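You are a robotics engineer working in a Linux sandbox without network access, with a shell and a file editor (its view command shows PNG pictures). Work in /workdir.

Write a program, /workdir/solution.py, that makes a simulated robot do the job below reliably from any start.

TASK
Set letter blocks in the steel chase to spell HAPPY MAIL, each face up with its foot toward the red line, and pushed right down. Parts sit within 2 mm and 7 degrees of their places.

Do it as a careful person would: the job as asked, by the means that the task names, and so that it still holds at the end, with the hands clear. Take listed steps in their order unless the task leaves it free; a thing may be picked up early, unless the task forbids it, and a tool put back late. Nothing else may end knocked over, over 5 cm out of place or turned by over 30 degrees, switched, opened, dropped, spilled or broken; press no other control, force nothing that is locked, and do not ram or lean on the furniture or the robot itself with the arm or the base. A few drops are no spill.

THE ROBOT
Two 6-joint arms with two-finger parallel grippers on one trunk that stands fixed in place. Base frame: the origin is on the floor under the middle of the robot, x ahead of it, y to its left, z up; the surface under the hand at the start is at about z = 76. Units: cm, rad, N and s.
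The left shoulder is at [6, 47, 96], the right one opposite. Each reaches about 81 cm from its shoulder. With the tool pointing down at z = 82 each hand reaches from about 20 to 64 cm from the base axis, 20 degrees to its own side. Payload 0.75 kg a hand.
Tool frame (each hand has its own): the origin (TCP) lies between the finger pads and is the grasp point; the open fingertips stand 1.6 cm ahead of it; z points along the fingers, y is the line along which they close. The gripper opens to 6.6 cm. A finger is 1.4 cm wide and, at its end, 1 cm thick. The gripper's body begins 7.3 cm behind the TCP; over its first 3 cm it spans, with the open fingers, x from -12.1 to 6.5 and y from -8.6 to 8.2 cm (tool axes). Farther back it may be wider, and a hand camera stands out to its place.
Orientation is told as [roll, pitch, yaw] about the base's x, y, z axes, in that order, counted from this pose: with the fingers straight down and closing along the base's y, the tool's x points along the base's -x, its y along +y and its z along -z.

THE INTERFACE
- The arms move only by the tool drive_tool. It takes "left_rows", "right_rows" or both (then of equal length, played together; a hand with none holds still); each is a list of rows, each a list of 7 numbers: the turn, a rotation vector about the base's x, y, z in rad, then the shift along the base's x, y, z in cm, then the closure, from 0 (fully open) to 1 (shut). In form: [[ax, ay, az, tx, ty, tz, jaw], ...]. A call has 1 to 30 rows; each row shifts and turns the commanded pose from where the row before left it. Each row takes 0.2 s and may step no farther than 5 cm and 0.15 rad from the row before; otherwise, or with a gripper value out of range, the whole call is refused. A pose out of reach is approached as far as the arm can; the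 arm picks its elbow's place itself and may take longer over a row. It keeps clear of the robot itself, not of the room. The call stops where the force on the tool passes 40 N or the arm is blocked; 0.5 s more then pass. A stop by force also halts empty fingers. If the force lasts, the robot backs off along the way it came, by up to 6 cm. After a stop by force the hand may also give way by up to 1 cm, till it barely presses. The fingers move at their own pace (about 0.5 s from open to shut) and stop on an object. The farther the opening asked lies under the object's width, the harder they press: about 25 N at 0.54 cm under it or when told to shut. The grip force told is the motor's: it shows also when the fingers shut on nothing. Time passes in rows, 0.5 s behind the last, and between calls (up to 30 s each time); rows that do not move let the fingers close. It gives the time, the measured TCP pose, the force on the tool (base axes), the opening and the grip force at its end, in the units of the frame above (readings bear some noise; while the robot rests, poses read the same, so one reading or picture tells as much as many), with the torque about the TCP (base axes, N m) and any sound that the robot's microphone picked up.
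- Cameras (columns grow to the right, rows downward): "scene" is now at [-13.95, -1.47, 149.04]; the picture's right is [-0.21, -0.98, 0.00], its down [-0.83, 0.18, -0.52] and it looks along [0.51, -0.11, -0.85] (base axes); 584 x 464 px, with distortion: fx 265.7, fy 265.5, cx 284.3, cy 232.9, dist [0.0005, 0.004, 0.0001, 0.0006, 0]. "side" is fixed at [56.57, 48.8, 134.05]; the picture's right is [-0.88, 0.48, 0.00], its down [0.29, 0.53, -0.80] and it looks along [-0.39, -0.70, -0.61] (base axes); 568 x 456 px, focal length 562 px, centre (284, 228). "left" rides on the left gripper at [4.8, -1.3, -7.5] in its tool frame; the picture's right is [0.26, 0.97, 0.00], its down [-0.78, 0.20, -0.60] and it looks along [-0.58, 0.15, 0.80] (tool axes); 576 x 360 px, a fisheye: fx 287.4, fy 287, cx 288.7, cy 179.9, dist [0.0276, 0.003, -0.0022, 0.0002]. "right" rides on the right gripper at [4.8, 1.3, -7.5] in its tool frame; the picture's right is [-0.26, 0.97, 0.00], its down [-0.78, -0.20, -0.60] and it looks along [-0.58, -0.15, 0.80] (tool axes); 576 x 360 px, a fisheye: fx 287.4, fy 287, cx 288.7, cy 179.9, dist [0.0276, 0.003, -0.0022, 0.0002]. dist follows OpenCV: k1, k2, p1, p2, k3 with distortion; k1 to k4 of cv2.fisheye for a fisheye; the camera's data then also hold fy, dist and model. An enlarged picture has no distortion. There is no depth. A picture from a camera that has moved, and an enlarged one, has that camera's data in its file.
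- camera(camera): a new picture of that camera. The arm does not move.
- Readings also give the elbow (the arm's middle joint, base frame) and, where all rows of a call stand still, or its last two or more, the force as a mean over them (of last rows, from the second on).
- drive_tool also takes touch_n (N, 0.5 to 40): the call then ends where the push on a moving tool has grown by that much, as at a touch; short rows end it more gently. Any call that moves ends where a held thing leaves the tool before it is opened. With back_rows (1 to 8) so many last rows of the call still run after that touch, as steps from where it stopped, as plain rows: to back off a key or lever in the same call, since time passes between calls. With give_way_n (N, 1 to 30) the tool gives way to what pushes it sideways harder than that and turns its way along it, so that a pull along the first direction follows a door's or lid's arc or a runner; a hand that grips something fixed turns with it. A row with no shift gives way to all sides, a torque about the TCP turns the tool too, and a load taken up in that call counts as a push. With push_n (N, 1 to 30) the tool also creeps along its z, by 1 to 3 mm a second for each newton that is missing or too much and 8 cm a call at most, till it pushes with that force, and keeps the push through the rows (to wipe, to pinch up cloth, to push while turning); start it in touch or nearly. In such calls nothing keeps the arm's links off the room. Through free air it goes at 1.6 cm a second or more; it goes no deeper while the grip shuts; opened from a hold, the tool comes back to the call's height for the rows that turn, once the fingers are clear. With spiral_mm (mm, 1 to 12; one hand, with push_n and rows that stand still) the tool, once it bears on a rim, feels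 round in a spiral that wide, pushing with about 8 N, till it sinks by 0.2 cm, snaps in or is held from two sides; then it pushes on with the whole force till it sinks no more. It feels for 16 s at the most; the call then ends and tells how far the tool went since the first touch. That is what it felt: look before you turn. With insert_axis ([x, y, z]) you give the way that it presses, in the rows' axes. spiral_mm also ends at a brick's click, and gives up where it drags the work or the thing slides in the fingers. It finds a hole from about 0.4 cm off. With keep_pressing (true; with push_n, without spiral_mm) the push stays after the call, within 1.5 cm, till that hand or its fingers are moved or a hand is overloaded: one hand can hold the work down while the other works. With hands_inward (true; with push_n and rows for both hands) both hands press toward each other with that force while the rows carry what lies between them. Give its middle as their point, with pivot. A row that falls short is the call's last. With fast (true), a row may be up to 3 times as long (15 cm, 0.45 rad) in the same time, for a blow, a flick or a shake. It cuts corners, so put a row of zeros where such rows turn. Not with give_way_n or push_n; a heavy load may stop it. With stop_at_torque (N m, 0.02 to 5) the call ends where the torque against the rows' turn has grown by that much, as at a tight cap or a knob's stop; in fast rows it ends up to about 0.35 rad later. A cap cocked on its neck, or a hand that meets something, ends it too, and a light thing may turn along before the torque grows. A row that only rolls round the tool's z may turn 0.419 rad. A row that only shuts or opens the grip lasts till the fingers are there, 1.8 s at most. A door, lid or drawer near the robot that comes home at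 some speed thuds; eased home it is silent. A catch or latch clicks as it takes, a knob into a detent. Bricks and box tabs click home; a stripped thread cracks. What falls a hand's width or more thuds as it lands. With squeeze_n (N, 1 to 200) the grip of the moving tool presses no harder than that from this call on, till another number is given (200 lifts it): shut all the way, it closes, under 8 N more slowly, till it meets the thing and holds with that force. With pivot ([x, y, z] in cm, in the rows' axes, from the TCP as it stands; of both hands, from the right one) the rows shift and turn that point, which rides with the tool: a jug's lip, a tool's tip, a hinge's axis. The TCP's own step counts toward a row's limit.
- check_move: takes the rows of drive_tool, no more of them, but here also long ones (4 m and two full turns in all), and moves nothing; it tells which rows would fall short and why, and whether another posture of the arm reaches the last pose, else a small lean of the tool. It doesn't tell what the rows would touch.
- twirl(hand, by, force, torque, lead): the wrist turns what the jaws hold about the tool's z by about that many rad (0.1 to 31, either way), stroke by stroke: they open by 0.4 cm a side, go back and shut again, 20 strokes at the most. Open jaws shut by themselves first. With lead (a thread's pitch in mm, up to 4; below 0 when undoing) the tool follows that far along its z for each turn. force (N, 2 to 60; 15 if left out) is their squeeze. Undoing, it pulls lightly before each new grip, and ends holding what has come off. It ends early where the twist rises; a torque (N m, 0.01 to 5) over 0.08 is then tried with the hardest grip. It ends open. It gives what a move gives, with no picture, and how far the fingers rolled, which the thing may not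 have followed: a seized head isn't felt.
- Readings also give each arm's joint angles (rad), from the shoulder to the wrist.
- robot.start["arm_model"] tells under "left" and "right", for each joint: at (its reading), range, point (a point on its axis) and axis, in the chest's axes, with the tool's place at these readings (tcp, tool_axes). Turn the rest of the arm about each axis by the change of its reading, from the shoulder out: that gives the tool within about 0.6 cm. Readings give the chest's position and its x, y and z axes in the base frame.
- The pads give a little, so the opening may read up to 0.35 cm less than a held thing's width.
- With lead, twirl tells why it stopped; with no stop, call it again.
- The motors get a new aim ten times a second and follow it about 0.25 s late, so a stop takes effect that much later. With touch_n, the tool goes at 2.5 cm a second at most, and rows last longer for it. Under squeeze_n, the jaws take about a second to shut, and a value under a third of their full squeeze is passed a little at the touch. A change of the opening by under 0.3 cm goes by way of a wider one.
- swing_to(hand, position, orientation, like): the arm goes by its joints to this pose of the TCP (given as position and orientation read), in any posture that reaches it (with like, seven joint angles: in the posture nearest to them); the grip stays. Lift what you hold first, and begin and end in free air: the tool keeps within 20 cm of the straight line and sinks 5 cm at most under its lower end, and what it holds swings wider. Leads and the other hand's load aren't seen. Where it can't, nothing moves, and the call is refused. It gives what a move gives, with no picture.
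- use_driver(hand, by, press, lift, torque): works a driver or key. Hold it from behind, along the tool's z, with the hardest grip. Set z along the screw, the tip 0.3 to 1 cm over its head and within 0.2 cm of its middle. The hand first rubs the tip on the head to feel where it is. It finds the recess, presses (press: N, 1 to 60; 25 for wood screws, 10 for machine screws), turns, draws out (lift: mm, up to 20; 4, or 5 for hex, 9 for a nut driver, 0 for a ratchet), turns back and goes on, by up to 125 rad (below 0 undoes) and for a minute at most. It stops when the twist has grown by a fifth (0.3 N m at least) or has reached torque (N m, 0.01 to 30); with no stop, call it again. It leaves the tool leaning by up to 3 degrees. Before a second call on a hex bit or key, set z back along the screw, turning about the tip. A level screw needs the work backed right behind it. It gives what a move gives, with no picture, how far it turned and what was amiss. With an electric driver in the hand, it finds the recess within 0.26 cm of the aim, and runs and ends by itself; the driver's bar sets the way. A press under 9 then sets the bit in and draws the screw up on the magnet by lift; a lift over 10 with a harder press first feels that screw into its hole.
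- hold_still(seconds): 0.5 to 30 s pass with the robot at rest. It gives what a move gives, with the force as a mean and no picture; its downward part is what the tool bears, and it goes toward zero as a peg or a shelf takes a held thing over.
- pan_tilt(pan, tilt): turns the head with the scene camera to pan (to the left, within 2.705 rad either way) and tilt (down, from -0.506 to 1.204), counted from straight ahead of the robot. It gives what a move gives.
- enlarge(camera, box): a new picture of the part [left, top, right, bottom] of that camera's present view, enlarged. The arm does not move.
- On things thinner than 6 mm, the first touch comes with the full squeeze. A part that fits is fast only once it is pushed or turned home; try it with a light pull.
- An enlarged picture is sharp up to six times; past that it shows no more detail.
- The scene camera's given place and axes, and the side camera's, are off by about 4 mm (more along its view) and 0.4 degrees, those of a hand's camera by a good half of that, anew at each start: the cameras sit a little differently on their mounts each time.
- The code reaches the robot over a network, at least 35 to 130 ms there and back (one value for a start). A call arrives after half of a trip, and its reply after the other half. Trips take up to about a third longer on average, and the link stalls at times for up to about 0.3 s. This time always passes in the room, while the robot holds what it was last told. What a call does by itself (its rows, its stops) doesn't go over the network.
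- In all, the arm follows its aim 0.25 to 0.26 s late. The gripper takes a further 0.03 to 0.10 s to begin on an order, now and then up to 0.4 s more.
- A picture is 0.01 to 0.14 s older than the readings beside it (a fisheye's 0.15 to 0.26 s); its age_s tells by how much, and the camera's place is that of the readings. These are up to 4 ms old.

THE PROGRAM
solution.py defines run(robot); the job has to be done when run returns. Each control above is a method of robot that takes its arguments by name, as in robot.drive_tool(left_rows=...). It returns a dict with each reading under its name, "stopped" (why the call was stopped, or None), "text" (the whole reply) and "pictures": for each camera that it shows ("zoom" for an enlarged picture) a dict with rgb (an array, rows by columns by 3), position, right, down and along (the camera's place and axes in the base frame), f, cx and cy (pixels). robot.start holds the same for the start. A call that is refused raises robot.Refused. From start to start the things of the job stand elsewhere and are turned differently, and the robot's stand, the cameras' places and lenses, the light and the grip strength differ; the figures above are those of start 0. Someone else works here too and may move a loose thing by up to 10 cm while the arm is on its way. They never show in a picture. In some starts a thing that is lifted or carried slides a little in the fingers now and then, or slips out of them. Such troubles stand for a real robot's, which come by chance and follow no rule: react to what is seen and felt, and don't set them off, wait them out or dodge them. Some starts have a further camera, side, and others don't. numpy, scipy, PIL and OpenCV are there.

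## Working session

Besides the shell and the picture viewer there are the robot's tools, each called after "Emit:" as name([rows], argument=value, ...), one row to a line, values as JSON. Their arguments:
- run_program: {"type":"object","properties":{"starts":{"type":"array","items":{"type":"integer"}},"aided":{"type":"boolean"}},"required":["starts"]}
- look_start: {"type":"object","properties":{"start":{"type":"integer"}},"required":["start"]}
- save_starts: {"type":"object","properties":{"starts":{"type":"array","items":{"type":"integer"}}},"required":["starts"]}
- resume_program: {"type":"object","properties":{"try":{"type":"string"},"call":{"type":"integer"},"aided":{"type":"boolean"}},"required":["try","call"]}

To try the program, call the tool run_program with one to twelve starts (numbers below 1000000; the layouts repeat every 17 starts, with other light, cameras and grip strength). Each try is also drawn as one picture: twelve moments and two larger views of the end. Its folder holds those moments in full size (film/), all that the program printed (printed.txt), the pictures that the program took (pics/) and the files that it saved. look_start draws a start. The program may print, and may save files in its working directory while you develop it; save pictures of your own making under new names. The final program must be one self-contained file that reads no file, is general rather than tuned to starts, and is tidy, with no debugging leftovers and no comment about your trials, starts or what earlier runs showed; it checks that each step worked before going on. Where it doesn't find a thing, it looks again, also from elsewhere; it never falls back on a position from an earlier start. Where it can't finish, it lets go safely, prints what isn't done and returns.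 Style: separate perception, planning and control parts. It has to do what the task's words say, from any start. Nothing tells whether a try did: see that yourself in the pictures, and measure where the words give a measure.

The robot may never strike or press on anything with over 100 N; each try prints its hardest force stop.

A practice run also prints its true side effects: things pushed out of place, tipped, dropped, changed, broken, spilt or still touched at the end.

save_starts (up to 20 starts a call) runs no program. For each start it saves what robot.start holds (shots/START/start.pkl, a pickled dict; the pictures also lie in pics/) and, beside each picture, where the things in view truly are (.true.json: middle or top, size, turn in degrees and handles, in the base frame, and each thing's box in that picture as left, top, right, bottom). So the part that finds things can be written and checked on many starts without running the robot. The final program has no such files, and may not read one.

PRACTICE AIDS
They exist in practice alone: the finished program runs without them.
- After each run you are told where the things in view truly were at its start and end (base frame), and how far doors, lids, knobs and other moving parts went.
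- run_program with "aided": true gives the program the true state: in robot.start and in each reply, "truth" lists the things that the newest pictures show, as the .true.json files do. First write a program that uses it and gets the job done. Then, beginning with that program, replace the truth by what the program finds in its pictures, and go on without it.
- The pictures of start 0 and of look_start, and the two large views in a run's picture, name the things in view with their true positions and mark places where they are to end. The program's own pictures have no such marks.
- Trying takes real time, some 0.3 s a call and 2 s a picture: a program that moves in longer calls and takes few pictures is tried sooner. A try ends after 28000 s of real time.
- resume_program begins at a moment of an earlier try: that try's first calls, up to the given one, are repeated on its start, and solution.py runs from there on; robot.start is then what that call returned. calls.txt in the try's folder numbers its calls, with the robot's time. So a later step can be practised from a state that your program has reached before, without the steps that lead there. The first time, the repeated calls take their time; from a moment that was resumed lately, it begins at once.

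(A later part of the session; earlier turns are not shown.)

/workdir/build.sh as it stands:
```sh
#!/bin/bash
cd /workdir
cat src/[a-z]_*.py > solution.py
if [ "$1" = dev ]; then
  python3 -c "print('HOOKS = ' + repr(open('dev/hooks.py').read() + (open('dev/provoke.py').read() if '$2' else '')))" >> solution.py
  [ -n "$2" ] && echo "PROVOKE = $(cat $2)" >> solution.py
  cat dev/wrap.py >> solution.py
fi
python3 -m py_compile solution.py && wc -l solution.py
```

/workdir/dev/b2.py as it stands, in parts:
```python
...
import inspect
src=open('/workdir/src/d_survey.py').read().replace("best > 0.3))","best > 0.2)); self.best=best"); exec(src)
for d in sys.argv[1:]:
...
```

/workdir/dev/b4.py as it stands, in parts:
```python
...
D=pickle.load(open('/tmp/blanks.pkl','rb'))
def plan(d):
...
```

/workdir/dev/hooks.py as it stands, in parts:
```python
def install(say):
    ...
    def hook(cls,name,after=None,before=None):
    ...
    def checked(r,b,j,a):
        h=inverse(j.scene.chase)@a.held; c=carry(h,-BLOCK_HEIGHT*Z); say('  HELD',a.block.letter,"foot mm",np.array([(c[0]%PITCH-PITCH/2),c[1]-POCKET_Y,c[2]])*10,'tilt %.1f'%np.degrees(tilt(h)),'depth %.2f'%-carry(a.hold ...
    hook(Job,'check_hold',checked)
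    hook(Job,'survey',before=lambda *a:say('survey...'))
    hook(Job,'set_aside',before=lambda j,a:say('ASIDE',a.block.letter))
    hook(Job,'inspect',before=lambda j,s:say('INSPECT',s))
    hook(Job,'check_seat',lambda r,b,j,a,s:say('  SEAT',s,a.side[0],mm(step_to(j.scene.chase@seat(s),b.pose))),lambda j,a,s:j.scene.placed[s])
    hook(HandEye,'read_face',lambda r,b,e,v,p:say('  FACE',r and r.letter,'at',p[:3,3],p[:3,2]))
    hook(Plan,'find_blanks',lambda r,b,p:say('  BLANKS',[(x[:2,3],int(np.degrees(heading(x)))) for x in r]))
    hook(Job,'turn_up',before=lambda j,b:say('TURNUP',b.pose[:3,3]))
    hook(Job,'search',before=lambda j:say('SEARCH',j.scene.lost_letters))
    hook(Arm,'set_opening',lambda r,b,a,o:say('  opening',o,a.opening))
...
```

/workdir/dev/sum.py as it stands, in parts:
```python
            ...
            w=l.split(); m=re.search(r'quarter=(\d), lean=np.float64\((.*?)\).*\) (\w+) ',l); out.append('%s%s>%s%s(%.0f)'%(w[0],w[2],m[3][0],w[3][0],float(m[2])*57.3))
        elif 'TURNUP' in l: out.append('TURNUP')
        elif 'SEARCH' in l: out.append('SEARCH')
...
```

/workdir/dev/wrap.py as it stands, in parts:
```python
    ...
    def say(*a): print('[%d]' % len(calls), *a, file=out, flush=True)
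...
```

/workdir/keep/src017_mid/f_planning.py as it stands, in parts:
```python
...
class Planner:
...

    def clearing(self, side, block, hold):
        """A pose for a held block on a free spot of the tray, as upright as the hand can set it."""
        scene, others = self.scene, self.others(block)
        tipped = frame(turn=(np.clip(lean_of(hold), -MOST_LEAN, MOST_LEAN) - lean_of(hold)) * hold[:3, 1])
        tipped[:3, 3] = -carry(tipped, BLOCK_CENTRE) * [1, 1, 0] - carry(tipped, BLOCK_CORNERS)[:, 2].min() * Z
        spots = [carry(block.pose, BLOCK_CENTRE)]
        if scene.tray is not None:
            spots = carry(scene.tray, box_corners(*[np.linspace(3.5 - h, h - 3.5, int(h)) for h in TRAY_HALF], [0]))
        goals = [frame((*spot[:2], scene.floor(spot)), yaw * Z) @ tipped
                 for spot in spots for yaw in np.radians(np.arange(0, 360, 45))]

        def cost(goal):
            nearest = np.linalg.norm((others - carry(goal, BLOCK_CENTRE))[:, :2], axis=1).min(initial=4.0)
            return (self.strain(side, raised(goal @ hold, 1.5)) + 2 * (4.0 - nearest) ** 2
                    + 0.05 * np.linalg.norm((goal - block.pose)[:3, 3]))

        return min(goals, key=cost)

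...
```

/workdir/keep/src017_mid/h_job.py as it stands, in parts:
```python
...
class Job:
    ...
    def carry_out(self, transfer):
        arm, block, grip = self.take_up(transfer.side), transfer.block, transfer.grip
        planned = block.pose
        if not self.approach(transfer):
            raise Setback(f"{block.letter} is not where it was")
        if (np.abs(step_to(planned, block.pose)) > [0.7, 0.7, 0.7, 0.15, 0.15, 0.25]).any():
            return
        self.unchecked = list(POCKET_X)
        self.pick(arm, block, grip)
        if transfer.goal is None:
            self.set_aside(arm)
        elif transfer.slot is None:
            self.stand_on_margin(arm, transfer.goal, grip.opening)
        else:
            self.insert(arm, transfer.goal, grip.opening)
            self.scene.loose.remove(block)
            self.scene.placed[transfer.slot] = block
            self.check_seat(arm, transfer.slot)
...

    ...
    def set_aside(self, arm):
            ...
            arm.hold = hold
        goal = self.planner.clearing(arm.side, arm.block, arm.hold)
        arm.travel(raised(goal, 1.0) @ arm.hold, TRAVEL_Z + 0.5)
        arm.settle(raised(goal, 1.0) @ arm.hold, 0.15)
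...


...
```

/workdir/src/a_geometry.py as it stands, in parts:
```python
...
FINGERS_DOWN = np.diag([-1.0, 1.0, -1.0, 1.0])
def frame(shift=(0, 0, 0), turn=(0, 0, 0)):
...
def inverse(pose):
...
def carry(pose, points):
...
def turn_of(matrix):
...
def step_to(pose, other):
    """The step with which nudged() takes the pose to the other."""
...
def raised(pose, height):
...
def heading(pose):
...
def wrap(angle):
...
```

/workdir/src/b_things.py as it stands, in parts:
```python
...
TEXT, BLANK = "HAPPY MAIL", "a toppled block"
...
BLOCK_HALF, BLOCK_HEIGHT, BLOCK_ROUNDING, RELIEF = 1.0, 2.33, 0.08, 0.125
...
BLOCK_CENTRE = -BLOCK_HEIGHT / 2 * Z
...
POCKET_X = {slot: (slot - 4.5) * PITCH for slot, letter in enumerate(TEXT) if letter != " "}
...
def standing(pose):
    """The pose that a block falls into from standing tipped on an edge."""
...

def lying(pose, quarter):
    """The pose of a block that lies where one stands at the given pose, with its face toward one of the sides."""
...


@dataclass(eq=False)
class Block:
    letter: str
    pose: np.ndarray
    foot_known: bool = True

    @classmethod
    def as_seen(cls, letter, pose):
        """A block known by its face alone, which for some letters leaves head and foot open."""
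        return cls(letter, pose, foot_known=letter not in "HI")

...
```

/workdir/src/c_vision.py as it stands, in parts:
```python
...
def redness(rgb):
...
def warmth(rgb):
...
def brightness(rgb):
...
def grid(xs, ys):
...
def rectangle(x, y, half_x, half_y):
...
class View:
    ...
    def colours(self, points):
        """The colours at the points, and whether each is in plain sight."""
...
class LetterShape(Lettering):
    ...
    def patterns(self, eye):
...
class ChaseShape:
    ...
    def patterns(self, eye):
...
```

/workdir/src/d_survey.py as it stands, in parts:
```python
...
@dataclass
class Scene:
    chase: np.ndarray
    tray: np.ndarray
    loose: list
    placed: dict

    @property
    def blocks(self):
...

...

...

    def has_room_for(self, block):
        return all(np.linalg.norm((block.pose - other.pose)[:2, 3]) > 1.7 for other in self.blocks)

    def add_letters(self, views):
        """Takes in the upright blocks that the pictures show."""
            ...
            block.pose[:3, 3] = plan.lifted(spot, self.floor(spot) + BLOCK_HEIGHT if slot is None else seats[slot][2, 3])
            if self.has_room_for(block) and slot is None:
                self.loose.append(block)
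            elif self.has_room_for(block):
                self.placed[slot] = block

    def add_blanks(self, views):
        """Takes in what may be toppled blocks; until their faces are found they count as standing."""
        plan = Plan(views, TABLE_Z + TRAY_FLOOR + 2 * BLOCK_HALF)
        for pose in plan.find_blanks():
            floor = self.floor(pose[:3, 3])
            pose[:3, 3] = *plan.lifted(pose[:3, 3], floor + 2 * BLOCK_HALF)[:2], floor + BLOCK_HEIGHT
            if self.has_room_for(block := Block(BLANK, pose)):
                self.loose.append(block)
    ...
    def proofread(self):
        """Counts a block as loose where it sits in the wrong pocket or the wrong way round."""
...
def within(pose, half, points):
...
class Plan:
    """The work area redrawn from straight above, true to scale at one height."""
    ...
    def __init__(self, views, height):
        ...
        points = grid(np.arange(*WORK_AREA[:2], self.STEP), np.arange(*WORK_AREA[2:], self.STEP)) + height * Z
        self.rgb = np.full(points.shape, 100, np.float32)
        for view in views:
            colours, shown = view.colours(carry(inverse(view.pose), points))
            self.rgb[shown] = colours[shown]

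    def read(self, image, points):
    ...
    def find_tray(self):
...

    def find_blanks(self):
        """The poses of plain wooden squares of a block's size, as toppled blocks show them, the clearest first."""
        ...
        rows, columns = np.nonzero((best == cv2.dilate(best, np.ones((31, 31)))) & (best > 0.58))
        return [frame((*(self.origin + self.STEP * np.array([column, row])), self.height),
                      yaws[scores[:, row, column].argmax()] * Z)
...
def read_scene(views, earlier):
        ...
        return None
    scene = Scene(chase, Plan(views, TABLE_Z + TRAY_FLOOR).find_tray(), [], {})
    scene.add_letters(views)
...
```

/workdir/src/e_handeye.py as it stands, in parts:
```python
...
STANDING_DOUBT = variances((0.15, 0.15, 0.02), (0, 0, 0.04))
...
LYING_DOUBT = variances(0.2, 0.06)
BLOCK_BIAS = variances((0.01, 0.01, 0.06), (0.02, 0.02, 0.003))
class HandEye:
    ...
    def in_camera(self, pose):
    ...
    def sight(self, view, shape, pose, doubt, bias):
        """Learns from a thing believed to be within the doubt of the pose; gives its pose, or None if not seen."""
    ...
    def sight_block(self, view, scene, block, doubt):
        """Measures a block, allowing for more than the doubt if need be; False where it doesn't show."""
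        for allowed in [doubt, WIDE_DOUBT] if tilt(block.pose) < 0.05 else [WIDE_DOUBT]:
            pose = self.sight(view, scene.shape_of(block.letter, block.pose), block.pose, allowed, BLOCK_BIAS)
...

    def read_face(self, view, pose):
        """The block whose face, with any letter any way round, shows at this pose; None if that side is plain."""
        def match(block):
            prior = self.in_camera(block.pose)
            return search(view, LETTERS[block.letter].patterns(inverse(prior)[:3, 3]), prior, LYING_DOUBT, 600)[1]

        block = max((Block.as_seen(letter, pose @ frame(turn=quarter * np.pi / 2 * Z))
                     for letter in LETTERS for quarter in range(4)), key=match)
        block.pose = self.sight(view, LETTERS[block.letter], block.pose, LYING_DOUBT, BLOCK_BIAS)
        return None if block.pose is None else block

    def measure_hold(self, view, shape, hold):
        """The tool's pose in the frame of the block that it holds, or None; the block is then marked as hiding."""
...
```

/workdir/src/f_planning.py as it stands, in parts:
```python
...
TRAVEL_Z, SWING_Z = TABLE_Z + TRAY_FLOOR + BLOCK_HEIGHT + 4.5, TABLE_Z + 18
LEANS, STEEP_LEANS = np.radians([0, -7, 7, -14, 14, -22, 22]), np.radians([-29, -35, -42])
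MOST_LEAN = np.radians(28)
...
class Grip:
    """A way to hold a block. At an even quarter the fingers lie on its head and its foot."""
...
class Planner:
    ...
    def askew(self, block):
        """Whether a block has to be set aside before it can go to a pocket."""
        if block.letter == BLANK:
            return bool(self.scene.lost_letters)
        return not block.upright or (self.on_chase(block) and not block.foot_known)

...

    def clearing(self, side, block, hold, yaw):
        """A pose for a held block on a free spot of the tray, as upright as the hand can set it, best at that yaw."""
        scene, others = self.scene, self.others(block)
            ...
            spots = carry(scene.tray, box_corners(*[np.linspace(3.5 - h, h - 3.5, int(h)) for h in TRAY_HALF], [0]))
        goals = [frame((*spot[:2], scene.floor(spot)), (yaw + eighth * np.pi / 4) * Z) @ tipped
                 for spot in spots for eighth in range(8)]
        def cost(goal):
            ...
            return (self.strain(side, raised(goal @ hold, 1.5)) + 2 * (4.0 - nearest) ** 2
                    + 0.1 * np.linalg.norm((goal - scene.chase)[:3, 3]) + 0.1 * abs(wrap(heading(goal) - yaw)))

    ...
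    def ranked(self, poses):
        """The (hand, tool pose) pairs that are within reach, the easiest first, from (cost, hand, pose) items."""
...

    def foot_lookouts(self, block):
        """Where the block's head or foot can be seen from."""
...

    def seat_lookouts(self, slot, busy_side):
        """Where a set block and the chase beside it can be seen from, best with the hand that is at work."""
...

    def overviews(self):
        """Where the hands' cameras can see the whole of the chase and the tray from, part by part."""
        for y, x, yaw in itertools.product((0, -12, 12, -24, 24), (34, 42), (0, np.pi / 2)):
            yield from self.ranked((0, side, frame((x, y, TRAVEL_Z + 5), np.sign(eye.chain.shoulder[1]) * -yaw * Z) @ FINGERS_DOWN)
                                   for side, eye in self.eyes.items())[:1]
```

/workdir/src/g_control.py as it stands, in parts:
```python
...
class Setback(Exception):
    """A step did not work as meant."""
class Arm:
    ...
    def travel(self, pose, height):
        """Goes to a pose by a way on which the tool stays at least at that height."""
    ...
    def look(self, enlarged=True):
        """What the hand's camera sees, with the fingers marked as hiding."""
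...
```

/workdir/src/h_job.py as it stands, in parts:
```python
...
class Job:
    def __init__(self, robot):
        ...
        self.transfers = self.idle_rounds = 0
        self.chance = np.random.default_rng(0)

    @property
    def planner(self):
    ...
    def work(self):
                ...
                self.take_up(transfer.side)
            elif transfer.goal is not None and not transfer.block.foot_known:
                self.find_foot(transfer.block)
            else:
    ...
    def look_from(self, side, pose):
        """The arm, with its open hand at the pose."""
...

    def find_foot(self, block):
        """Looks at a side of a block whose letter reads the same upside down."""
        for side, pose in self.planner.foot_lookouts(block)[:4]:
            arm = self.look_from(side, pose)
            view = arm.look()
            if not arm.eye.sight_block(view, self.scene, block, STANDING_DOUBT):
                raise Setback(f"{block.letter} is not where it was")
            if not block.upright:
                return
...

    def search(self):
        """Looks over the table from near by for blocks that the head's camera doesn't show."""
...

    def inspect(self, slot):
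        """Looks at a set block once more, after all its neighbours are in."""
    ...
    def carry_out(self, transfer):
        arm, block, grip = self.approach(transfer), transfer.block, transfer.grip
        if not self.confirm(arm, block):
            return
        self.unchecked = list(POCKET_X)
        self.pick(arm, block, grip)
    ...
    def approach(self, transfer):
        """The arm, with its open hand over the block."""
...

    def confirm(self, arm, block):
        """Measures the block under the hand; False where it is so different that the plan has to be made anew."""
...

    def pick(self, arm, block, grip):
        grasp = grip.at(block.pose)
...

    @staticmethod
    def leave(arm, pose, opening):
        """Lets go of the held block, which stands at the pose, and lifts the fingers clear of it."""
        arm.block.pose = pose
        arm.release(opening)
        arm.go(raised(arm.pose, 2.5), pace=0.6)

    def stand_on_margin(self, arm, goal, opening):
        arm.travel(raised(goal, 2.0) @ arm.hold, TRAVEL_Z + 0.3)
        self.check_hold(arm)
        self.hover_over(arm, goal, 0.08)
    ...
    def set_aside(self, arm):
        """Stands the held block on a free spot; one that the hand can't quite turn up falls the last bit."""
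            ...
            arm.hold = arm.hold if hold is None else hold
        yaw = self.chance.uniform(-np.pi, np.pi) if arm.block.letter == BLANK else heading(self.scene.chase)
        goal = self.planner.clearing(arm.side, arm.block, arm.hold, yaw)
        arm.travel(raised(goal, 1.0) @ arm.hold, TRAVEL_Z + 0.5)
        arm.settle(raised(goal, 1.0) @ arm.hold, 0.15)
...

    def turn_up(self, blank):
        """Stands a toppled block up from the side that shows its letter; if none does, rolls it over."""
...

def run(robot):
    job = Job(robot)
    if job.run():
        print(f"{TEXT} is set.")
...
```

```bash
cd /workdir; python3 dev/b5.py confirm 1 "[(0,)]" | awk '{printf "%s ;  ", $0; if(NR%2==0) print ""}' | cut -c1-150; echo; python3 dev/b5.py search 2 "[(0,)]"; grep "^\[26[89]\]\|^\[27[0-7]\]" runs/018_start5/diag.txt | grep -v "go\|open" | cut -c1-200
```

```text
0:171 | 1 T 0.87(0.0) F 0.49 0.44 0.37 ;  0:178 | 1 T  F 0.60 0.40 0.37 ;  
0:238 | 1 T 0.86(0.1) F 0.51 0.49 0.47 ;  0:296 | 1 T  F  ;  
0:303 | 1 T 0.45(0.4) F 0.65s 0.56 0.49s ;  14:102 | 1 T 0.92(0.1) F 0.54 0.43 ;  
14:209 | 1 T 0.71(0.2) F 0.52s 0.48 0.43 ;  14:271 | 1 T 0.77(0.2) F 0.55s 0.49 0.49 ;  
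14:318 | 1 T  F 0.57 0.51 0.50 ;  14:325 | 1 T 0.87(0.1) F 0.57 0.50 0.38 ;  
14:382 | 1 T 0.85(0.3) F 0.63 0.58s 0.55 ;  14:434 | 1 T 0.71(0.2) F 0.64s 0.56 0.54 ;  
14:485 | 1 T 0.73(0.3) F 0.65 0.60 0.56s ;  14:538 | 1 T 0.86(0.2) F 0.57s 0.48 0.48s ;  
5:42 | 1 T 0.71(0.2) F 0.53 0.52s 0.52 ;  5:169 | 1 T 0.62(0.0) F 0.61 0.53 0.49 ;  
5:272 | 1 T 0.44(0.1) F 0.73 0.53 0.47 ;  5:277 | 1 T  F 0.61 0.57 0.51 ;  
5:364 | 1 T 0.50(0.1) F 0.67 0.50 0.47 ;  5:369 | 1 T  F 0.60 0.57 0.55 ;  
5:450 | 2 T 0.52(0.1) F 0.69 0.52 0.45s ;  5:458 | 2 T 0.76(0.1) F 0.58 0.57 0.50 ;  
5:515 | 2 T 0.53(0.1) F 0.67 0.53 0.48 ;  5:520 | 2 T  F 0.61 0.59 0.55 ;  
5:599 | 2 T 0.56(0.1) F 0.65 0.53 0.53 ;  5:610 | 2 T  F 0.52 0.48 0.40 ;  
5:616 | 2 T 0.87(0.3) F 0.49 0.45 0.45 ;  5:696 | 1 T 0.58(0.4) F 0.65 0.62 0.56 ;  
5:706 | 1 T  F 0.66 0.61 0.41 ;  5:713 | 1 T  F 0.61 0.60 0.47 ;  
5:730 | 1 T  F 0.63 0.57 0.56 ;  5:737 | 1 T 0.56(0.2) F 0.64 0.53 0.53 ;  
5:748 | 1 T  F 0.54 0.45 0.43 ;  5:761 | 1 T  F 0.62 0.58 0.53 ;  
5:769 | 1 T  F 0.56 0.54 0.53 ;  5:776 | 1 T  F 0.64 0.62 0.46 ;  
5:783 | 1 T 0.58(0.2) F 0.66 0.54 0.53 ;  5:791 | 1 T 0.79(0.2) F 0.56 0.56 0.53 ;  
5:801 | 1 T  F 0.54 0.47 0.44 ;  5:807 | 1 T  F 0.48 0.40 0.32 ;  
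5:819 | 1 T  F 0.57 0.48 0.47 ;  5:826 | 1 T 0.65(0.2) F 0.66 0.65 0.50s ;  
5:840 | 1 T  F 0.62 0.57 0.54 ;  5:847 | 1 T 0.49(0.3) F 0.61 0.54 0.46 ;  
5:858 | 1 T  F 0.51 0.49 0.40 ;  5:871 | 1 T  F 0.65 0.64 0.55 ;  
5:881 | 1 T  F 0.65 0.61 0.47 ;  5:889 | 1 T  F 0.69 0.58 0.56 ;  
5:893 | 1 T  F 0.62 0.55 0.52 ;  5:897 | 1 T 0.46(0.2) F 0.59 0.54 0.46 ;  
5:906 | 1 T  F 0.64 0.64 0.49 ;  5:910 | 1 T  F 0.56 0.55 0.55 ;  
5:920 | 1 T  F 0.63 0.36 ;  5:925 | 1 T  F 0.63 0.49 0.47 ;  
5:932 | 1 T  F 0.68 0.62 0.57 ;  5:941 | 1 T  F 0.42 0.37 0.36 ;  
5:951 | 1 T 0.56(0.3) F 0.56 0.51 0.50 ;  5:964 | 1 T  F 0.62 0.60 0.54 ;  
5:971 | 1 T 0.63(0.3) F 0.56 0.52 0.52 ;  5:985 | 1 T  F 0.51 0.48 0.46 ;  
5:990 | 1 T  F 0.52 0.49 0.45 ;  5:995 | 1 T  F 0.68 0.57 0.51 ;  
5:1000 | 1 T  F 0.55 0.51 0.49 ;  5:1007 | 1 T 0.61(0.3) F 0.50 0.47 0.46 ;  
5:1059 | 1 T 0.80(0.2) F 0.63 0.56 0.51 ;  5:1117 | 1 T 0.57(0.2) F 0.60 0.53 0.47s ;  
5:1126 | 1 T 0.81(0.3) F 0.62 0.52 0.50 ;  5:1190 | 1 T  F 0.51 0.48 0.40 ;  
5:1195 | 1 T 0.90(0.2) F 0.61 0.52 0.52s ;  5:1247 | 1 T 0.52(0.2) F 0.58 0.51 0.50 ;  
5:1257 | 1 T 0.55(0.2) F 0.53s 0.52s 0.50 ;  5:1267 | 1 T  F 0.65 0.64 0.63 ;  
5:1276 | 1 T 0.56(0.2) F 0.56 0.53 0.51s ;  5:1281 | 1 T  F 0.66 0.63 0.48 ;  
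5:1293 | 1 T 0.56(0.2) F 0.69 0.61 0.48 ;  5:1301 | 1 T  F 0.60 0.58 0.56 ;  
5:1310 | 1 T  F 0.50 0.44 0.42 ;  5:1315 | 1 T  F 0.58 0.35 ;  
5:1320 | 1 T 0.58(0.2) F 0.73 0.58 0.48 ;  

5:605 | 2 T 0.84(0.2) F 0.67s 0.53 0.52
5:692 | 1 T 0.77(0.4) F 0.59 0.57 0.55
5:743 | 1 T  F 0.53 0.50 0.48
5:757 | 1 T 0.75(0.4) F 0.62 0.56 0.54
5:787 | 1 T 0.81(0.2) F 0.60 0.58 0.58
5:812 | 1 T  F 0.60 0.59 0.52
5:853 | 1 T  F 0.53 0.48 0.47
5:867 | 1 T 0.78(0.3) F 0.63 0.58 0.56
5:901 | 1 T 0.81(0.3) F 0.61 0.60 0.58
5:937 | 1 T  F 0.60 0.57 0.55
5:957 | 1 T  F 0.58 0.58 0.57
5:1121 | 1 T 0.78(0.4) F 0.53 0.52 0.50
5:1263 | 1 T  F 0.59 0.57 0.57
5:1287 | 1 T 0.75(0.3) F 0.62 0.59 0.58
[268]   BLANKS [(array([45.36, 10.16]), 12), (array([51.68, 27.68]), 0)]
[268] SURVEY chase [34.98  0.28 77.43] placed {1: 'A', 0: 'H'} loose ILYSMOATREP??
[272]   BLANKS [(array([47.68,  9.76]), 6)]
[277]   BLANKS [(array([50.  , 23.04]), 6)]
```

```bash
cd /workdir; cat > dev/b6.py <<'E'
exec(open('/workdir/dev/b4.py').read().split("if __name__")[0])
def scores(self,hp,cap,pen,pw,sig=.8,tol=.1):
    L=np.log(self.rgb+10); L=gaussian_filter(L,(sig,sig,0))-(gaussian_filter(L,(hp,hp,0)) if hp else 0)
    shown=cv2.erode((self.rgb!=100).any(-1).astype(np.uint8),np.ones((7,7)))
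    x,y,w,h=cv2.boundingRect(shown); L=L[y:y+h,x:x+w]; shown=shown[y:y+h,x:x+w]; rgb=self.rgb[y:y+h,x:x+w]
    slope_y, slope_x = np.gradient(L, axis=(0, 1))
    patch, yaws = grid(*[self.STEP * np.arange(-20, 21)] * 2), np.radians(np.arange(0, 90, 6))
    S = np.zeros((len(yaws), *L.shape[:2]), np.float32)
    for (number, yaw), quarter in itertools.product(enumerate(yaws), range(4)):
        axes = frame(turn=(yaw + quarter * np.pi / 2) * Z)[:3, :2].astype(np.float32)
        out, along = np.moveaxis(patch @ axes, -1, 0)
        edge = np.exp(-((out - 1.03) / tol) ** 2) * (np.abs(along) < 0.8)
        inside = np.maximum(np.abs(out), np.abs(along)) < 0.7
        if quarter<2: sl=np.minimum(np.linalg.norm(slope_x * axes[0, 0] + slope_y * axes[1, 0], axis=-1)/cap, 1)*shown; keep=[sl] if quarter==0 else keep+[sl]
        S[number]+=np.maximum(cv2.filter2D(keep[quarter%2], -1, edge / edge.sum() - pen * inside / inside.sum()),0)**pw/4
    best = S.max(0)**(1/pw) * (gaussian_filter(warmth(rgb), 0.4 / self.STEP) > 0.06)*(gaussian_filter(redness(rgb), 0.4 / self.STEP) < 0.03)
    rows, columns = np.nonzero((best == cv2.dilate(best, np.ones((31, 31)))) & (best > 0.03))
    return sorted([(best[r,c],self.origin+self.STEP*np.array([c+x,r+y])) for r,c in zip(rows,columns)],key=lambda x:-x[0])
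ids='0:167 0:389 14:98 14:205 14:267 5:38 5:165 5:268 5:511 5:1328'.split()
def sets(who): return [d for d in D if d['who']==who and (who!='head' or d['id'] in ids)][::3 if who=='search' else 1]
def evaluate(who,v):
    TR=[];FA=[]
    for d in sets(who):
        P=plan(d); C=scores(P,*v)
        S=[(P.eye+(np.r_[xy,top]-P.eye)*(P.height-P.eye[2])/(top-P.eye[2]))[:2] for n,xy,t,top in d['T'] if t>45]
        U=[xy for n,xy,t,top in d['T'] if t<=45]
        for s in S:
            if (P.read(P.rgb,(s+rectangle(0,0,.7,.7))[None])!=100).any(-1).all() and (who!='confirm' or np.linalg.norm(s-d['block'][1][:2,3])<1.5):
                TR.append((max([c for c,xy in C if np.linalg.norm(xy-s)<.6],default=0),d['id']))
        FA.append(max([c for c,xy in C if all(np.linalg.norm(xy-s)>=.6 for s in S) and all(np.linalg.norm(u-xy)>1.7 for u in U)],default=0))
    TR.sort(); FA.sort()
    return '%s T%d low %s med %.2f F top %s med %.2f'%(who[:4],len(TR),' '.join('%.2f'%t[0] for t in TR[:5]),TR[len(TR)//2][0],' '.join('%.2f'%f for f in FA[::-1][:4]),FA[len(FA)//2])
if __name__=='__main__':
    for v in eval(sys.argv[2]):
        for who in sys.argv[1].split(): print(v,evaluate(who,v),flush=True)
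E
(OMP_NUM_THREADS=1 python3 dev/b6.py confirm "[(0,.06,1.5,.5),(2,.02,1.5,.25),(2,.02,1,.25),(1.5,.015,1.5,.25,.5)]" > /tmp/o1 &  OMP_NUM_THREADS=1 python3 dev/b6.py "head search" "[(0,.06,1.5,.5),(2,.02,1.5,.25),(2,.02,1,.25),(1.5,.015,1.5,.25,.5)]" > /tmp/o2; wait); cat /tmp/o1 /tmp/o2
```

```text
(0, 0.06, 1.5, 0.5) conf T38 low 0.00 0.17 0.19 0.20 0.20 med 0.35 F top 0.53 0.52 0.51 0.50 med 0.31
(2, 0.02, 1.5, 0.25) conf T38 low 0.11 0.14 0.18 0.19 0.19 med 0.43 F top 0.42 0.41 0.40 0.38 med 0.26
(2, 0.02, 1, 0.25) conf T38 low 0.40 0.45 0.47 0.47 0.48 med 0.62 F top 0.51 0.47 0.47 0.47 med 0.36
(1.5, 0.015, 1.5, 0.25, 0.5) conf T38 low 0.06 0.08 0.09 0.10 0.12 med 0.34 F top 0.42 0.41 0.40 0.40 med 0.28
(0, 0.06, 1.5, 0.5) head T12 low 0.54 0.62 0.62 0.63 0.69 med 0.74 F top 0.45 0.44 0.41 0.40 med 0.40
(0, 0.06, 1.5, 0.5) sear T7 low 0.41 0.45 0.59 0.61 0.64 med 0.61 F top 0.48 0.43 0.40 0.38 med 0.37
(2, 0.02, 1.5, 0.25) head T12 low 0.61 0.62 0.62 0.63 0.65 med 0.68 F top 0.35 0.33 0.33 0.33 med 0.33
(2, 0.02, 1.5, 0.25) sear T7 low 0.20 0.28 0.31 0.49 0.57 med 0.49 F top 0.33 0.32 0.31 0.31 med 0.30
(2, 0.02, 1, 0.25) head T12 low 0.73 0.73 0.73 0.74 0.75 med 0.76 F top 0.53 0.47 0.47 0.45 med 0.45
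(2, 0.02, 1, 0.25) sear T7 low 0.40 0.43 0.46 0.64 0.69 med 0.64 F top 0.48 0.46 0.46 0.45 med 0.45
(1.5, 0.015, 1.5, 0.25, 0.5) head T12 low 0.46 0.48 0.53 0.53 0.55 med 0.56 F top 0.28 0.26 0.26 0.26 med 0.25
(1.5, 0.015, 1.5, 0.25, 0.5) sear T7 low 0.14 0.25 0.28 0.35 0.43 med 0.35 F top 0.31 0.28 0.23 0.22 med 0.21
```

```bash
cd /workdir; cat > dev/b7.py <<'E'
exec(open('/workdir/dev/b6.py').read().split("if __name__")[0])
def scores(self,hp,cap,pen,pw,sig=.8,run=.3,tol=.1):
    L=brightness(self.rgb); L=gaussian_filter(L,sig)-gaussian_filter(L,hp)
    shown=cv2.erode((self.rgb!=100).any(-1).astype(np.uint8),np.ones((9,9)))
    x,y,w,h=cv2.boundingRect(shown); L=L[y:y+h,x:x+w]; shown=shown[y:y+h,x:x+w]; rgb=self.rgb[y:y+h,x:x+w]
    slopes = np.dstack(np.gradient(L)[::-1])*shown[...,None]
    patch, yaws = grid(*[self.STEP * np.arange(-20, 21)] * 2), np.radians(np.arange(0, 90, 6))
    S = np.zeros((len(yaws), *L.shape[:2]), np.float32)
    for (number, yaw), quarter in itertools.product(enumerate(yaws), range(4)):
        axes = frame(turn=(yaw + quarter * np.pi / 2) * Z)[:3, :2].astype(np.float32)
        out, along = np.moveaxis(patch @ axes, -1, 0)
        line=np.exp(-(out/.05)**2)*(np.abs(along)<run)
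        edge = np.exp(-((out - 1.03) / tol) ** 2) * (np.abs(along) < 0.8)
        inside = np.maximum(np.abs(out), np.abs(along)) < 0.7
        if quarter<2: sl=np.minimum(np.abs(cv2.filter2D(slopes@axes[:2,0],-1,line/line.sum()))/cap, 1); keep=[sl] if quarter==0 else keep+[sl]
        S[number]+=np.maximum(cv2.filter2D(keep[quarter%2], -1, edge / edge.sum() - pen * inside / inside.sum()),0)**pw/4
    best = S.max(0)**(1/pw) * (gaussian_filter(warmth(rgb), 0.4 / self.STEP) > 0.06)*(gaussian_filter(redness(rgb), 0.4 / self.STEP) < 0.03)
    rows, columns = np.nonzero((best == cv2.dilate(best, np.ones((31, 31)))) & (best > 0.03))
    return sorted([(best[r,c],self.origin+self.STEP*np.array([c+x,r+y])) for r,c in zip(rows,columns)],key=lambda x:-x[0])
if __name__=='__main__':
    for v in eval(sys.argv[2]):
        for who in sys.argv[1].split(): print(v,evaluate(who,v),flush=True)
E
V="[(2,.01,1,.25),(2,.006,1,.25),(2,.01,.7,.25),(1.5,.005,1,.25,.7),(2,.01,1,.1,.8,.45)]"
(OMP_NUM_THREADS=1 python3 dev/b7.py confirm "$V" > /tmp/o1 &  OMP_NUM_THREADS=1 python3 dev/b7.py "head search" "$V" > /tmp/o2; wait); cat /tmp/o1 /tmp/o2
```

```text
Traceback (most recent call last):
Traceback (most recent call last):
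  File "/workdir/dev/b7.py", line 1, in <module>
    exec(open('/workdir/dev/b6.py').read().split("if __name__")[0])
    ~~~~^^^^^^^^^^^^^^^^^^^^^^^^^^^^^^^^^^^^^^^^^^^^^^^^^^^^^^^^^^^
  File "<string>", line 1
    exec(open('/workdir/dev/b4.py').read().split("
                                                 ^
SyntaxError: unterminated string literal (detected at line 1)
  File "/workdir/dev/b7.py", line 1, in <module>
    exec(open('/workdir/dev/b6.py').read().split("if __name__")[0])
    ~~~~^^^^^^^^^^^^^^^^^^^^^^^^^^^^^^^^^^^^^^^^^^^^^^^^^^^^^^^^^^^
  File "<string>", line 1
    exec(open('/workdir/dev/b4.py').read().split("
                                                 ^
SyntaxError: unterminated string literal (detected at line 1)
```

```bash
cd /workdir; sed -i '1s/.*/exec(open("\/workdir\/dev\/b6.py").read().rsplit("\\nif __na",1)[0])/' dev/b7.py
V="[(2,.01,1,.25),(2,.006,1,.25),(2,.01,.7,.25),(1.5,.005,1,.25,.7),(2,.01,1,.1,.8,.45)]"
(OMP_NUM_THREADS=1 python3 dev/b7.py confirm "$V" > /tmp/o1 &  OMP_NUM_THREADS=1 python3 dev/b7.py "head search" "$V" > /tmp/o2; wait); cat /tmp/o1 /tmp/o2
```

```text
(2, 0.01, 1, 0.25) conf T38 low 0.00 0.45 0.46 0.47 0.47 med 0.62 F top 0.52 0.49 0.47 0.47 med 0.33
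(2, 0.006, 1, 0.25) conf T38 low 0.00 0.33 0.35 0.35 0.36 med 0.51 F top 0.52 0.51 0.49 0.49 med 0.38
(2, 0.01, 0.7, 0.25) conf T38 low 0.53 0.60 0.60 0.62 0.63 med 0.71 F top 0.60 0.58 0.54 0.54 med 0.41
(1.5, 0.005, 1, 0.25, 0.7) conf T38 low 0.33 0.44 0.45 0.45 0.46 med 0.59 F top 0.51 0.50 0.49 0.48 med 0.35
(2, 0.01, 1, 0.1, 0.8, 0.45) conf T38 low 0.00 0.46 0.46 0.46 0.47 med 0.58 F top 0.50 0.49 0.48 0.48 med 0.32
(2, 0.01, 1, 0.25) head T12 low 0.74 0.75 0.76 0.77 0.77 med 0.79 F top 0.56 0.51 0.50 0.50 med 0.50
(2, 0.01, 1, 0.25) sear T7 low 0.35 0.43 0.43 0.69 0.73 med 0.69 F top 0.49 0.47 0.45 0.45 med 0.45
(2, 0.006, 1, 0.25) head T12 low 0.70 0.70 0.70 0.71 0.71 med 0.74 F top 0.54 0.54 0.53 0.53 med 0.52
(2, 0.006, 1, 0.25) sear T7 low 0.40 0.44 0.44 0.64 0.68 med 0.64 F top 0.58 0.51 0.49 0.47 med 0.47
(2, 0.01, 0.7, 0.25) head T12 low 0.80 0.81 0.81 0.81 0.82 med 0.84 F top 0.64 0.56 0.56 0.56 med 0.55
(2, 0.01, 0.7, 0.25) sear T7 low 0.45 0.51 0.52 0.76 0.79 med 0.76 F top 0.55 0.53 0.52 0.52 med 0.51
(1.5, 0.005, 1, 0.25, 0.7) head T12 low 0.77 0.77 0.78 0.78 0.79 med 0.81 F top 0.54 0.50 0.49 0.49 med 0.49
(1.5, 0.005, 1, 0.25, 0.7) sear T7 low 0.38 0.45 0.47 0.68 0.74 med 0.68 F top 0.51 0.51 0.47 0.46 med 0.46
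(2, 0.01, 1, 0.1, 0.8, 0.45) head T12 low 0.74 0.75 0.75 0.77 0.77 med 0.79 F top 0.56 0.52 0.51 0.51 med 0.51
(2, 0.01, 1, 0.1, 0.8, 0.45) sear T7 low 0.19 0.41 0.42 0.69 0.73 med 0.69 F top 0.49 0.49 0.46 0.45 med 0.45
```

```bash
cd /workdir; cat > dev/ed.py <<'E'
def sub(f,a,b):
    f='/workdir/src/'+f; s=open(f).read(); assert s.count(a)==1,(f,s.count(a),a[:60]); open(f,'w').write(s.replace(a,b))
def between(f,a,b,new):
    f='/workdir/src/'+f; s=open(f).read(); i=s.index(a); j=s.index(b,i) if b else len(s); open(f,'w').write(s[:i]+new+s[j:])
E
python3 - <<'E'
exec(open('dev/ed.py').read())
f='b_things.py'
between(f,'def lying(','@dataclass(eq=False)','''def lying(pose):
    """The pose of a block that lies where one stands at the given pose, with its face where that has its foot."""
    return pose @ frame((BLOCK_HALF - BLOCK_HEIGHT) * Z, np.pi / 2 * X) @ frame(-BLOCK_CENTRE)


''')
sub(f,'''class Block:
    letter: str''','''class Block:
    """A block; a toppled one is a BLANK that stands in its place, and the side with its face counts as the foot."""
    letter: str''')
sub(f,'''        """A block known by its face alone, which for some letters leaves head and foot open."""
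        return cls(letter, pose, foot_known=letter not in "HI")''','''        """A block known by its top alone, which for some leaves the foot open."""
        return cls(letter, pose, foot_known=letter not in ("H", "I", BLANK))''')

f='d_survey.py'
sub(f,'''    placed: dict
''','''    placed: dict
    phantoms: list
''')
sub(f,'''class Scene:
''','''class Scene:
    """Where the things are. Phantoms are blocks that were believed to be there and weren't found from near by."""
''')
between(f,'    def has_room_for','    def add_letters','''    def is_new(self, block):
        def distance(other):
            return np.linalg.norm((block.pose - other.pose)[:2, 3])

        return (all(distance(other) > 1.7 for other in self.blocks)
                and all(distance(other) > 0.8 for other in self.phantoms if other.letter == block.letter))

''')
sub(f,'''            if self.has_room_for(block) and slot is None:
                self.loose.append(block)
            elif self.has_room_for(block):''','''            if self.is_new(block) and slot is None:
                self.loose.append(block)
            elif self.is_new(block):''')
sub(f,'''        """Takes in what may be toppled blocks; until their faces are found they count as standing."""''','''        """Takes in what may be toppled blocks."""''')
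sub(f,"plan.find_blanks():","plan.find_blanks(0.62):")
sub(f,"self.has_room_for(block := Block(BLANK, pose))","self.is_new(block := Block.as_seen(BLANK, pose))")
sub(f,'''        self.rgb = np.full(points.shape, 100, np.float32)
''','''        self.rgb, self.shown = np.full(points.shape, 100, np.float32), np.zeros(points.shape[:2], np.float32)
''')
sub(f,"self.rgb[shown] = colours[shown]","self.rgb[shown], self.shown[shown] = colours[shown], 1")
between(f,'    def find_blanks(self):','''        return [frame((*(self.origin''','''    def find_blanks(self, least_score):
        """The poses of plain wooden squares of a block's size, as toppled blocks show them, the clearest first."""
        light = brightness(self.rgb)
        detail = gaussian_filter(light, 0.8) - gaussian_filter(light, 2.0)
        slopes = np.dstack(np.gradient(detail)[::-1] * cv2.erode(self.shown, np.ones((9, 9))))
        patch, yaws = grid(*[self.STEP * np.arange(-20, 21)] * 2), np.radians(np.arange(0, 90, 6))
        scores = np.ones((len(yaws), *light.shape), np.float32)
        for (number, yaw), quarter in itertools.product(enumerate(yaws), range(4)):
            axes = frame(turn=(yaw + quarter * np.pi / 2) * Z)[:3, :2].astype(np.float32)
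            out, along = np.moveaxis(patch @ axes, -1, 0)
            stroke, edge, inside = (mask / mask.sum() for mask in (
                np.exp(-(out / 0.05) ** 2) * (np.abs(along) < 0.3),
                np.exp(-((out - 1.03) / 0.1) ** 2) * (np.abs(along) < 0.8),
                np.maximum(np.abs(out), np.abs(along)) < 0.7))
            lines = np.minimum(100 * np.abs(cv2.filter2D(slopes @ axes[:2, 0], -1, stroke)), 1)
            scores[number] *= np.maximum(cv2.filter2D(lines, -1, edge - 0.7 * inside), 0)
        colour = cv2.blur(self.rgb, (13, 13))
        best = scores.max(0) ** 0.25 * (warmth(colour) > 0.06) * (redness(colour) < 0.03)
        rows, columns = np.nonzero((best == cv2.dilate(best, np.ones((31, 31)))) & (best > least_score))
''')
sub(f,"find_tray(), [], {})","find_tray(), [], {}, earlier.phantoms if earlier else [])")

f='e_handeye.py'
between(f,'''    @staticmethod
    def sight_blank''','    def measure_hold','''    def read_face(self, view, pose):
        """The block whose face, with any letter any way round, shows at this pose; None if that side is plain."""
        def match(block):
            prior = self.in_camera(block.pose)
            return search(view, LETTERS[block.letter].patterns(inverse(prior)[:3, 3]), prior, LYING_DOUBT, 600)[1]

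        block = max((Block.as_seen(letter, pose @ frame(turn=quarter * np.pi / 2 * Z))
                     for letter in LETTERS for quarter in range(4)), key=match)
        block.pose = self.sight(view, LETTERS[block.letter], block.pose, LYING_DOUBT, BLOCK_BIAS)
        return None if block.pose is None else block

''')
sub(f,'''        for allowed in [doubt, WIDE''','''        if block.letter == BLANK:
            return self.sight_blank(view, block)
        for allowed in [doubt, WIDE''')
sub(f,'''    def read_face(''','''    @staticmethod
    def sight_blank(view, block):
        for pose in Plan([view], block.pose[2, 3] - BLOCK_HEIGHT + 2 * BLOCK_HALF).find_blanks(0.5):
            if within(block.pose, (0.6, 0.6), pose[:3, 3]):
                turn = wrap(4 * (heading(pose) - heading(block.pose))) / 4
                block.pose = frame((*pose[:2, 3], block.pose[2, 3]), (heading(block.pose) + turn) * Z)
                return True
        return False

    def read_face(''')

f='f_planning.py'
sub(f,"np.radians([-29, -35, -42])","np.radians([-29, -35])")
sub(f,'''    def clearing(self, side, block, hold, yaw):
        """A pose for a held block on a free spot of the tray, as upright as the hand can set it, best at that yaw."""''','''    def clearing(self, side, block, hold):
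        """A pose for a held block on a free spot of the tray, as upright as the hand can set it, best foot forward."""''')
sub(f,"(yaw + eighth * np.pi / 4) * Z)","(heading(scene.chase) + eighth * np.pi / 4) * Z)")
sub(f,"0.1 * abs(wrap(heading(goal) - yaw)))","np.linalg.norm(turn_of(inverse(scene.chase) @ goal)))")
between(f,'    def foot_lookouts','    def seat_lookouts','''    def wall_lookouts(self, block, walls):
        """Where the block's foot (-1) or its head (1) can be seen from."""
        lookouts = []
        for side, quarter, lean in itertools.product(self.eyes, range(4), LEANS):
            tool = raised(Grip(quarter, lean).hold, 4.0)
            aside = (tool @ inverse(self.eyes[side].mount))[1, 3]
            if np.sign(aside) in walls:
                pose = block.pose @ frame((np.sign(aside) * 7.0 - aside) * Y) @ tool
                lookouts.append((12 * lean ** 2 + 0.5 * (quarter % 2 == 0), side, pose))
        return self.ranked(lookouts)

''')
between(f,'    def overviews',None,'''    def overviews(self):
        """Where the hands' cameras can see the chase, the tray and the table beside them from, part by part."""
        for along, yaw in itertools.product((0, 12, -12, 24), (0, np.pi / 2, -np.pi / 2)):
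            pose = frame((*carry(self.scene.chase, (along, 7, 0))[:2], TRAVEL_Z + 5), yaw * Z) @ FINGERS_DOWN
            yield from self.ranked((0, side, pose) for side in self.eyes)[:1]
''')

f='h_job.py'
sub(f,"        self.chance = np.random.default_rng(0)\n","")
between(f,"        yaw = self.chance","        arm.travel(raised(goal, 1.0)","        goal = self.planner.clearing(arm.side, arm.block, arm.hold)\n")
sub(f,'''            elif transfer.goal is not None and not transfer.block.foot_known:
''','''            elif transfer.block.letter == BLANK and not transfer.block.foot_known:
                self.find_face(transfer.block)
            elif transfer.goal is not None and not transfer.block.foot_known:
''')
sub(f,"self.planner.foot_lookouts(block)[:4]","self.planner.wall_lookouts(block, (-1, 1))[:4]")
sub(f,'''            view = arm.look()
            if not arm.eye.sight_block(view, self.scene, block, STANDING_DOUBT):
                raise Setback(f"{block.letter} is not where it was")
            if not block.upright:''','''            view = self.measure(arm, block)
            if not block.upright:''')
sub(f,'''    def find_foot(self, block):''','''    def measure(self, arm, block):
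        """Measures a loose block in a new picture, and gives that."""
        view = arm.look()
        if not arm.eye.sight_block(view, self.scene, block, STANDING_DOUBT):
            self.scene.phantoms.append(block)
            raise Setback(f"{block.letter} is not where it was")
        return view

    def find_foot(self, block):''')
between(f,'    def search(self):','    def inspect','''    def find_face(self, blank):
        """Looks at the sides of what may be a toppled block, until one shows a letter or nothing is found there."""
        misses = 0
        for _ in range(4):
            for lookout in self.planner.wall_lookouts(blank, [-1])[:1]:
                arm = self.look_from(*lookout)
                view = arm.look()
                misses += not arm.eye.sight_blank(view, blank)
                if arm.eye.read_face(view, lying(blank.pose)):
                    blank.foot_known = True
                    return
            if misses > 1:
                self.scene.loose.remove(blank)
                self.scene.phantoms.append(blank)
                return
            blank.pose = blank.pose @ frame(turn=np.pi / 2 * Z)
        blank.foot_known = True

    def search(self):
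        """Looks over the table from near by for blocks that the head's camera doesn't show."""
        if not self.scene.lost_letters:
            raise Setback("no block can be taken to its pocket")
        known = len(self.scene.blocks)
        while len(self.scene.blocks) == known:
            if not self.overviews:
                self.scene.phantoms.clear()
                raise Setback("not found: " + ", ".join(self.scene.lost_letters))
            view = self.look_from(*self.overviews.pop(0)).look(enlarged=False)
            self.scene.add_letters([view])
            self.scene.proofread()
            self.scene.add_blanks([view])

''')
sub(f,'''        if not self.confirm(arm, block):
            return
''','''        planned = block.pose
        self.measure(arm, block)
        if (np.abs(step_to(planned, block.pose)) > [0.7, 0.7, 0.7, 0.15, 0.15, 0.25]).any():
            return
        self.unchecked = list(POCKET_X)
''')
between(f,'    def confirm(','    def pick(','')
between(f,'    def turn_up(','''

def run(robot)''','''    def turn_up(self, block):
        """Takes a toppled block from the side of its face and stands it up; one that lies face down is rolled over."""
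        block.pose, block.foot_known = lying(block.pose), False
        for looked in (False, True):
            transfer = self.planner.aside(block)
            if transfer is None:
                raise Setback("no hand gets at the toppled block")
            arm = self.approach(transfer)
            if not looked and (face := arm.eye.read_face(arm.look(), block.pose)):
                block.letter, block.pose, block.foot_known = face.letter, face.pose, face.foot_known
        self.pick(arm, block, transfer.grip)
        self.set_aside(arm)
''')
s=open('dev/hooks.py').read()
s=s.replace("lambda r,b,p:say('  BLANKS'","lambda r,b,p,*a:say('  BLANKS'").replace("    hook(Job,'search'","    hook(Job,'find_face',before=lambda j,b:say('EXAMINE',b.pose[:3,3]))\n    hook(Job,'search'")
open('dev/hooks.py','w').write(s)
s=open('dev/sum.py').read()
s=s.replace("        elif 'TURNUP'","        elif 'EXAMINE' in l: out.append(l.split()[0]+'EXAM')\n        elif 'TURNUP'")
open('dev/sum.py','w').write(s)
s=open('dev/p1.py').read().replace("B,{})","B,{},[])"); open('dev/p1.py','w').write(s)
E
./build.sh dev dev/pv2.txt; sed -n '/def carry_out/,/def approach/p' src/h_job.py; sed -n '/def clearing/,/def ranked/p' src/f_planning.py
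```

```text
1745 solution.py
    def carry_out(self, transfer):
        arm, block, grip = self.approach(transfer), transfer.block, transfer.grip
        planned = block.pose
        self.measure(arm, block)
        if (np.abs(step_to(planned, block.pose)) > [0.7, 0.7, 0.7, 0.15, 0.15, 0.25]).any():
            return
        self.unchecked = list(POCKET_X)
        self.unchecked = list(POCKET_X)
        self.pick(arm, block, grip)
        if transfer.goal is None:
            self.set_aside(arm)
            if block.letter == BLANK:
                self.turn_up(block)
        elif transfer.slot is None:
            self.stand_on_margin(arm, transfer.goal, grip.opening)
        else:
            self.insert(arm, transfer.goal, grip.opening)
            self.scene.loose.remove(block)
            self.scene.placed[transfer.slot] = block
            self.check_seat(arm, transfer.slot)
        self.idle_rounds = 0

    def approach(self, transfer):
    def clearing(self, side, block, hold):
        """A pose for a held block on a free spot of the tray, as upright as the hand can set it, best foot forward."""
        scene, others = self.scene, self.others(block)
        tipped = frame(turn=(np.clip(lean_of(hold), -MOST_LEAN, MOST_LEAN) - lean_of(hold)) * hold[:3, 1])
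        tipped[:3, 3] = -carry(tipped, BLOCK_CENTRE) * [1, 1, 0] - carry(tipped, BLOCK_CORNERS)[:, 2].min() * Z
        spots = [carry(block.pose, BLOCK_CENTRE)]
        if scene.tray is not None:
            spots = carry(scene.tray, box_corners(*[np.linspace(3.5 - h, h - 3.5, int(h)) for h in TRAY_HALF], [0]))
        goals = [frame((*spot[:2], scene.floor(spot)), (heading(scene.chase) + eighth * np.pi / 4) * Z) @ tipped
                 for spot in spots for eighth in range(8)]

        def cost(goal):
            nearest = np.linalg.norm((others - carry(goal, BLOCK_CENTRE))[:, :2], axis=1).min(initial=4.0)
            return (self.strain(side, raised(goal @ hold, 1.5)) + 2 * (4.0 - nearest) ** 2
                    + 0.1 * np.linalg.norm((goal - scene.chase)[:3, 3]) + np.linalg.norm(turn_of(inverse(scene.chase) @ goal)))

        return min(goals, key=cost)

    def ranked(self, poses):
```

```bash
cd /workdir; python3 - <<'E'
exec(open('dev/ed.py').read())
sub('h_job.py','''        self.unchecked = list(POCKET_X)
        self.unchecked = list(POCKET_X)
''','''        self.unchecked = list(POCKET_X)
''')
E
echo "{2:('drop',0.2),4:('drop',0.75),7:('onto',1.4),10:('drop',0.95)}" > dev/pv2.txt; ./build.sh dev dev/pv2.txt; cat > /tmp/q.py <<'E'
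exec(open('/workdir/dev/b4.py').read().rsplit("\nif __na",1)[0])
for d in D[:3]+D[30:34]:
    P=plan(d); P.shown=(P.rgb!=100).any(-1).astype(np.float32); t=time.time(); B=P.find_blanks(.62 if d['who']!='confirm' else .5)
    print(d['id'],d['who'],'%.1f'%(time.time()-t),[b[:2,3].round(1).tolist() for b in B],[x[1].round(1).tolist() for x in d['T'] if x[2]>45])
E
python3 /tmp/q.py; python3 dev/p1.py 0 5
```

```text
1744 solution.py
0:7 head 3.7 [[37.1, -1.3]] []
0:36 head 3.3 [[37.1, -1.3]] []
0:96 head 3.1 [[37.1, -1.3]] [[33.1, 1.3]]
14:325 confirm 3.3 [[39.2, -25.5]] [[39.3, -25.5]]
14:382 confirm 3.5 [[44.0, 8.2]] [[44.1, 8.4]]
14:434 confirm 3.0 [[43.3, 8.4]] [[43.7, 8.2]]
14:485 confirm 2.6 [[44.1, 8.7], [46.1, 10.7]] [[44.2, 9.0]]
0 14 9 4s Hr0/7/0.2 Al2/0/0.0 Pr2/0/0.0 Pr2/7/0.3 Yr2/0/0.0 Mr0/0/0.0 Ar2/0/0.0 Ir2/-22/3.4 L*l0/0/3.5 Lr2/0/0.0
5 14 9 9s Hl2/14/1.1 Al2/0/0.0 Pl2/0/0.0 P*r1/7/4.2 Pl2/0/0.0 Yl2/7/0.3 Mr0/0/0.0 Ar2/0/0.1 Il2/14/2.9 L*l2/0/3.5 Lr2/0/0.0
```

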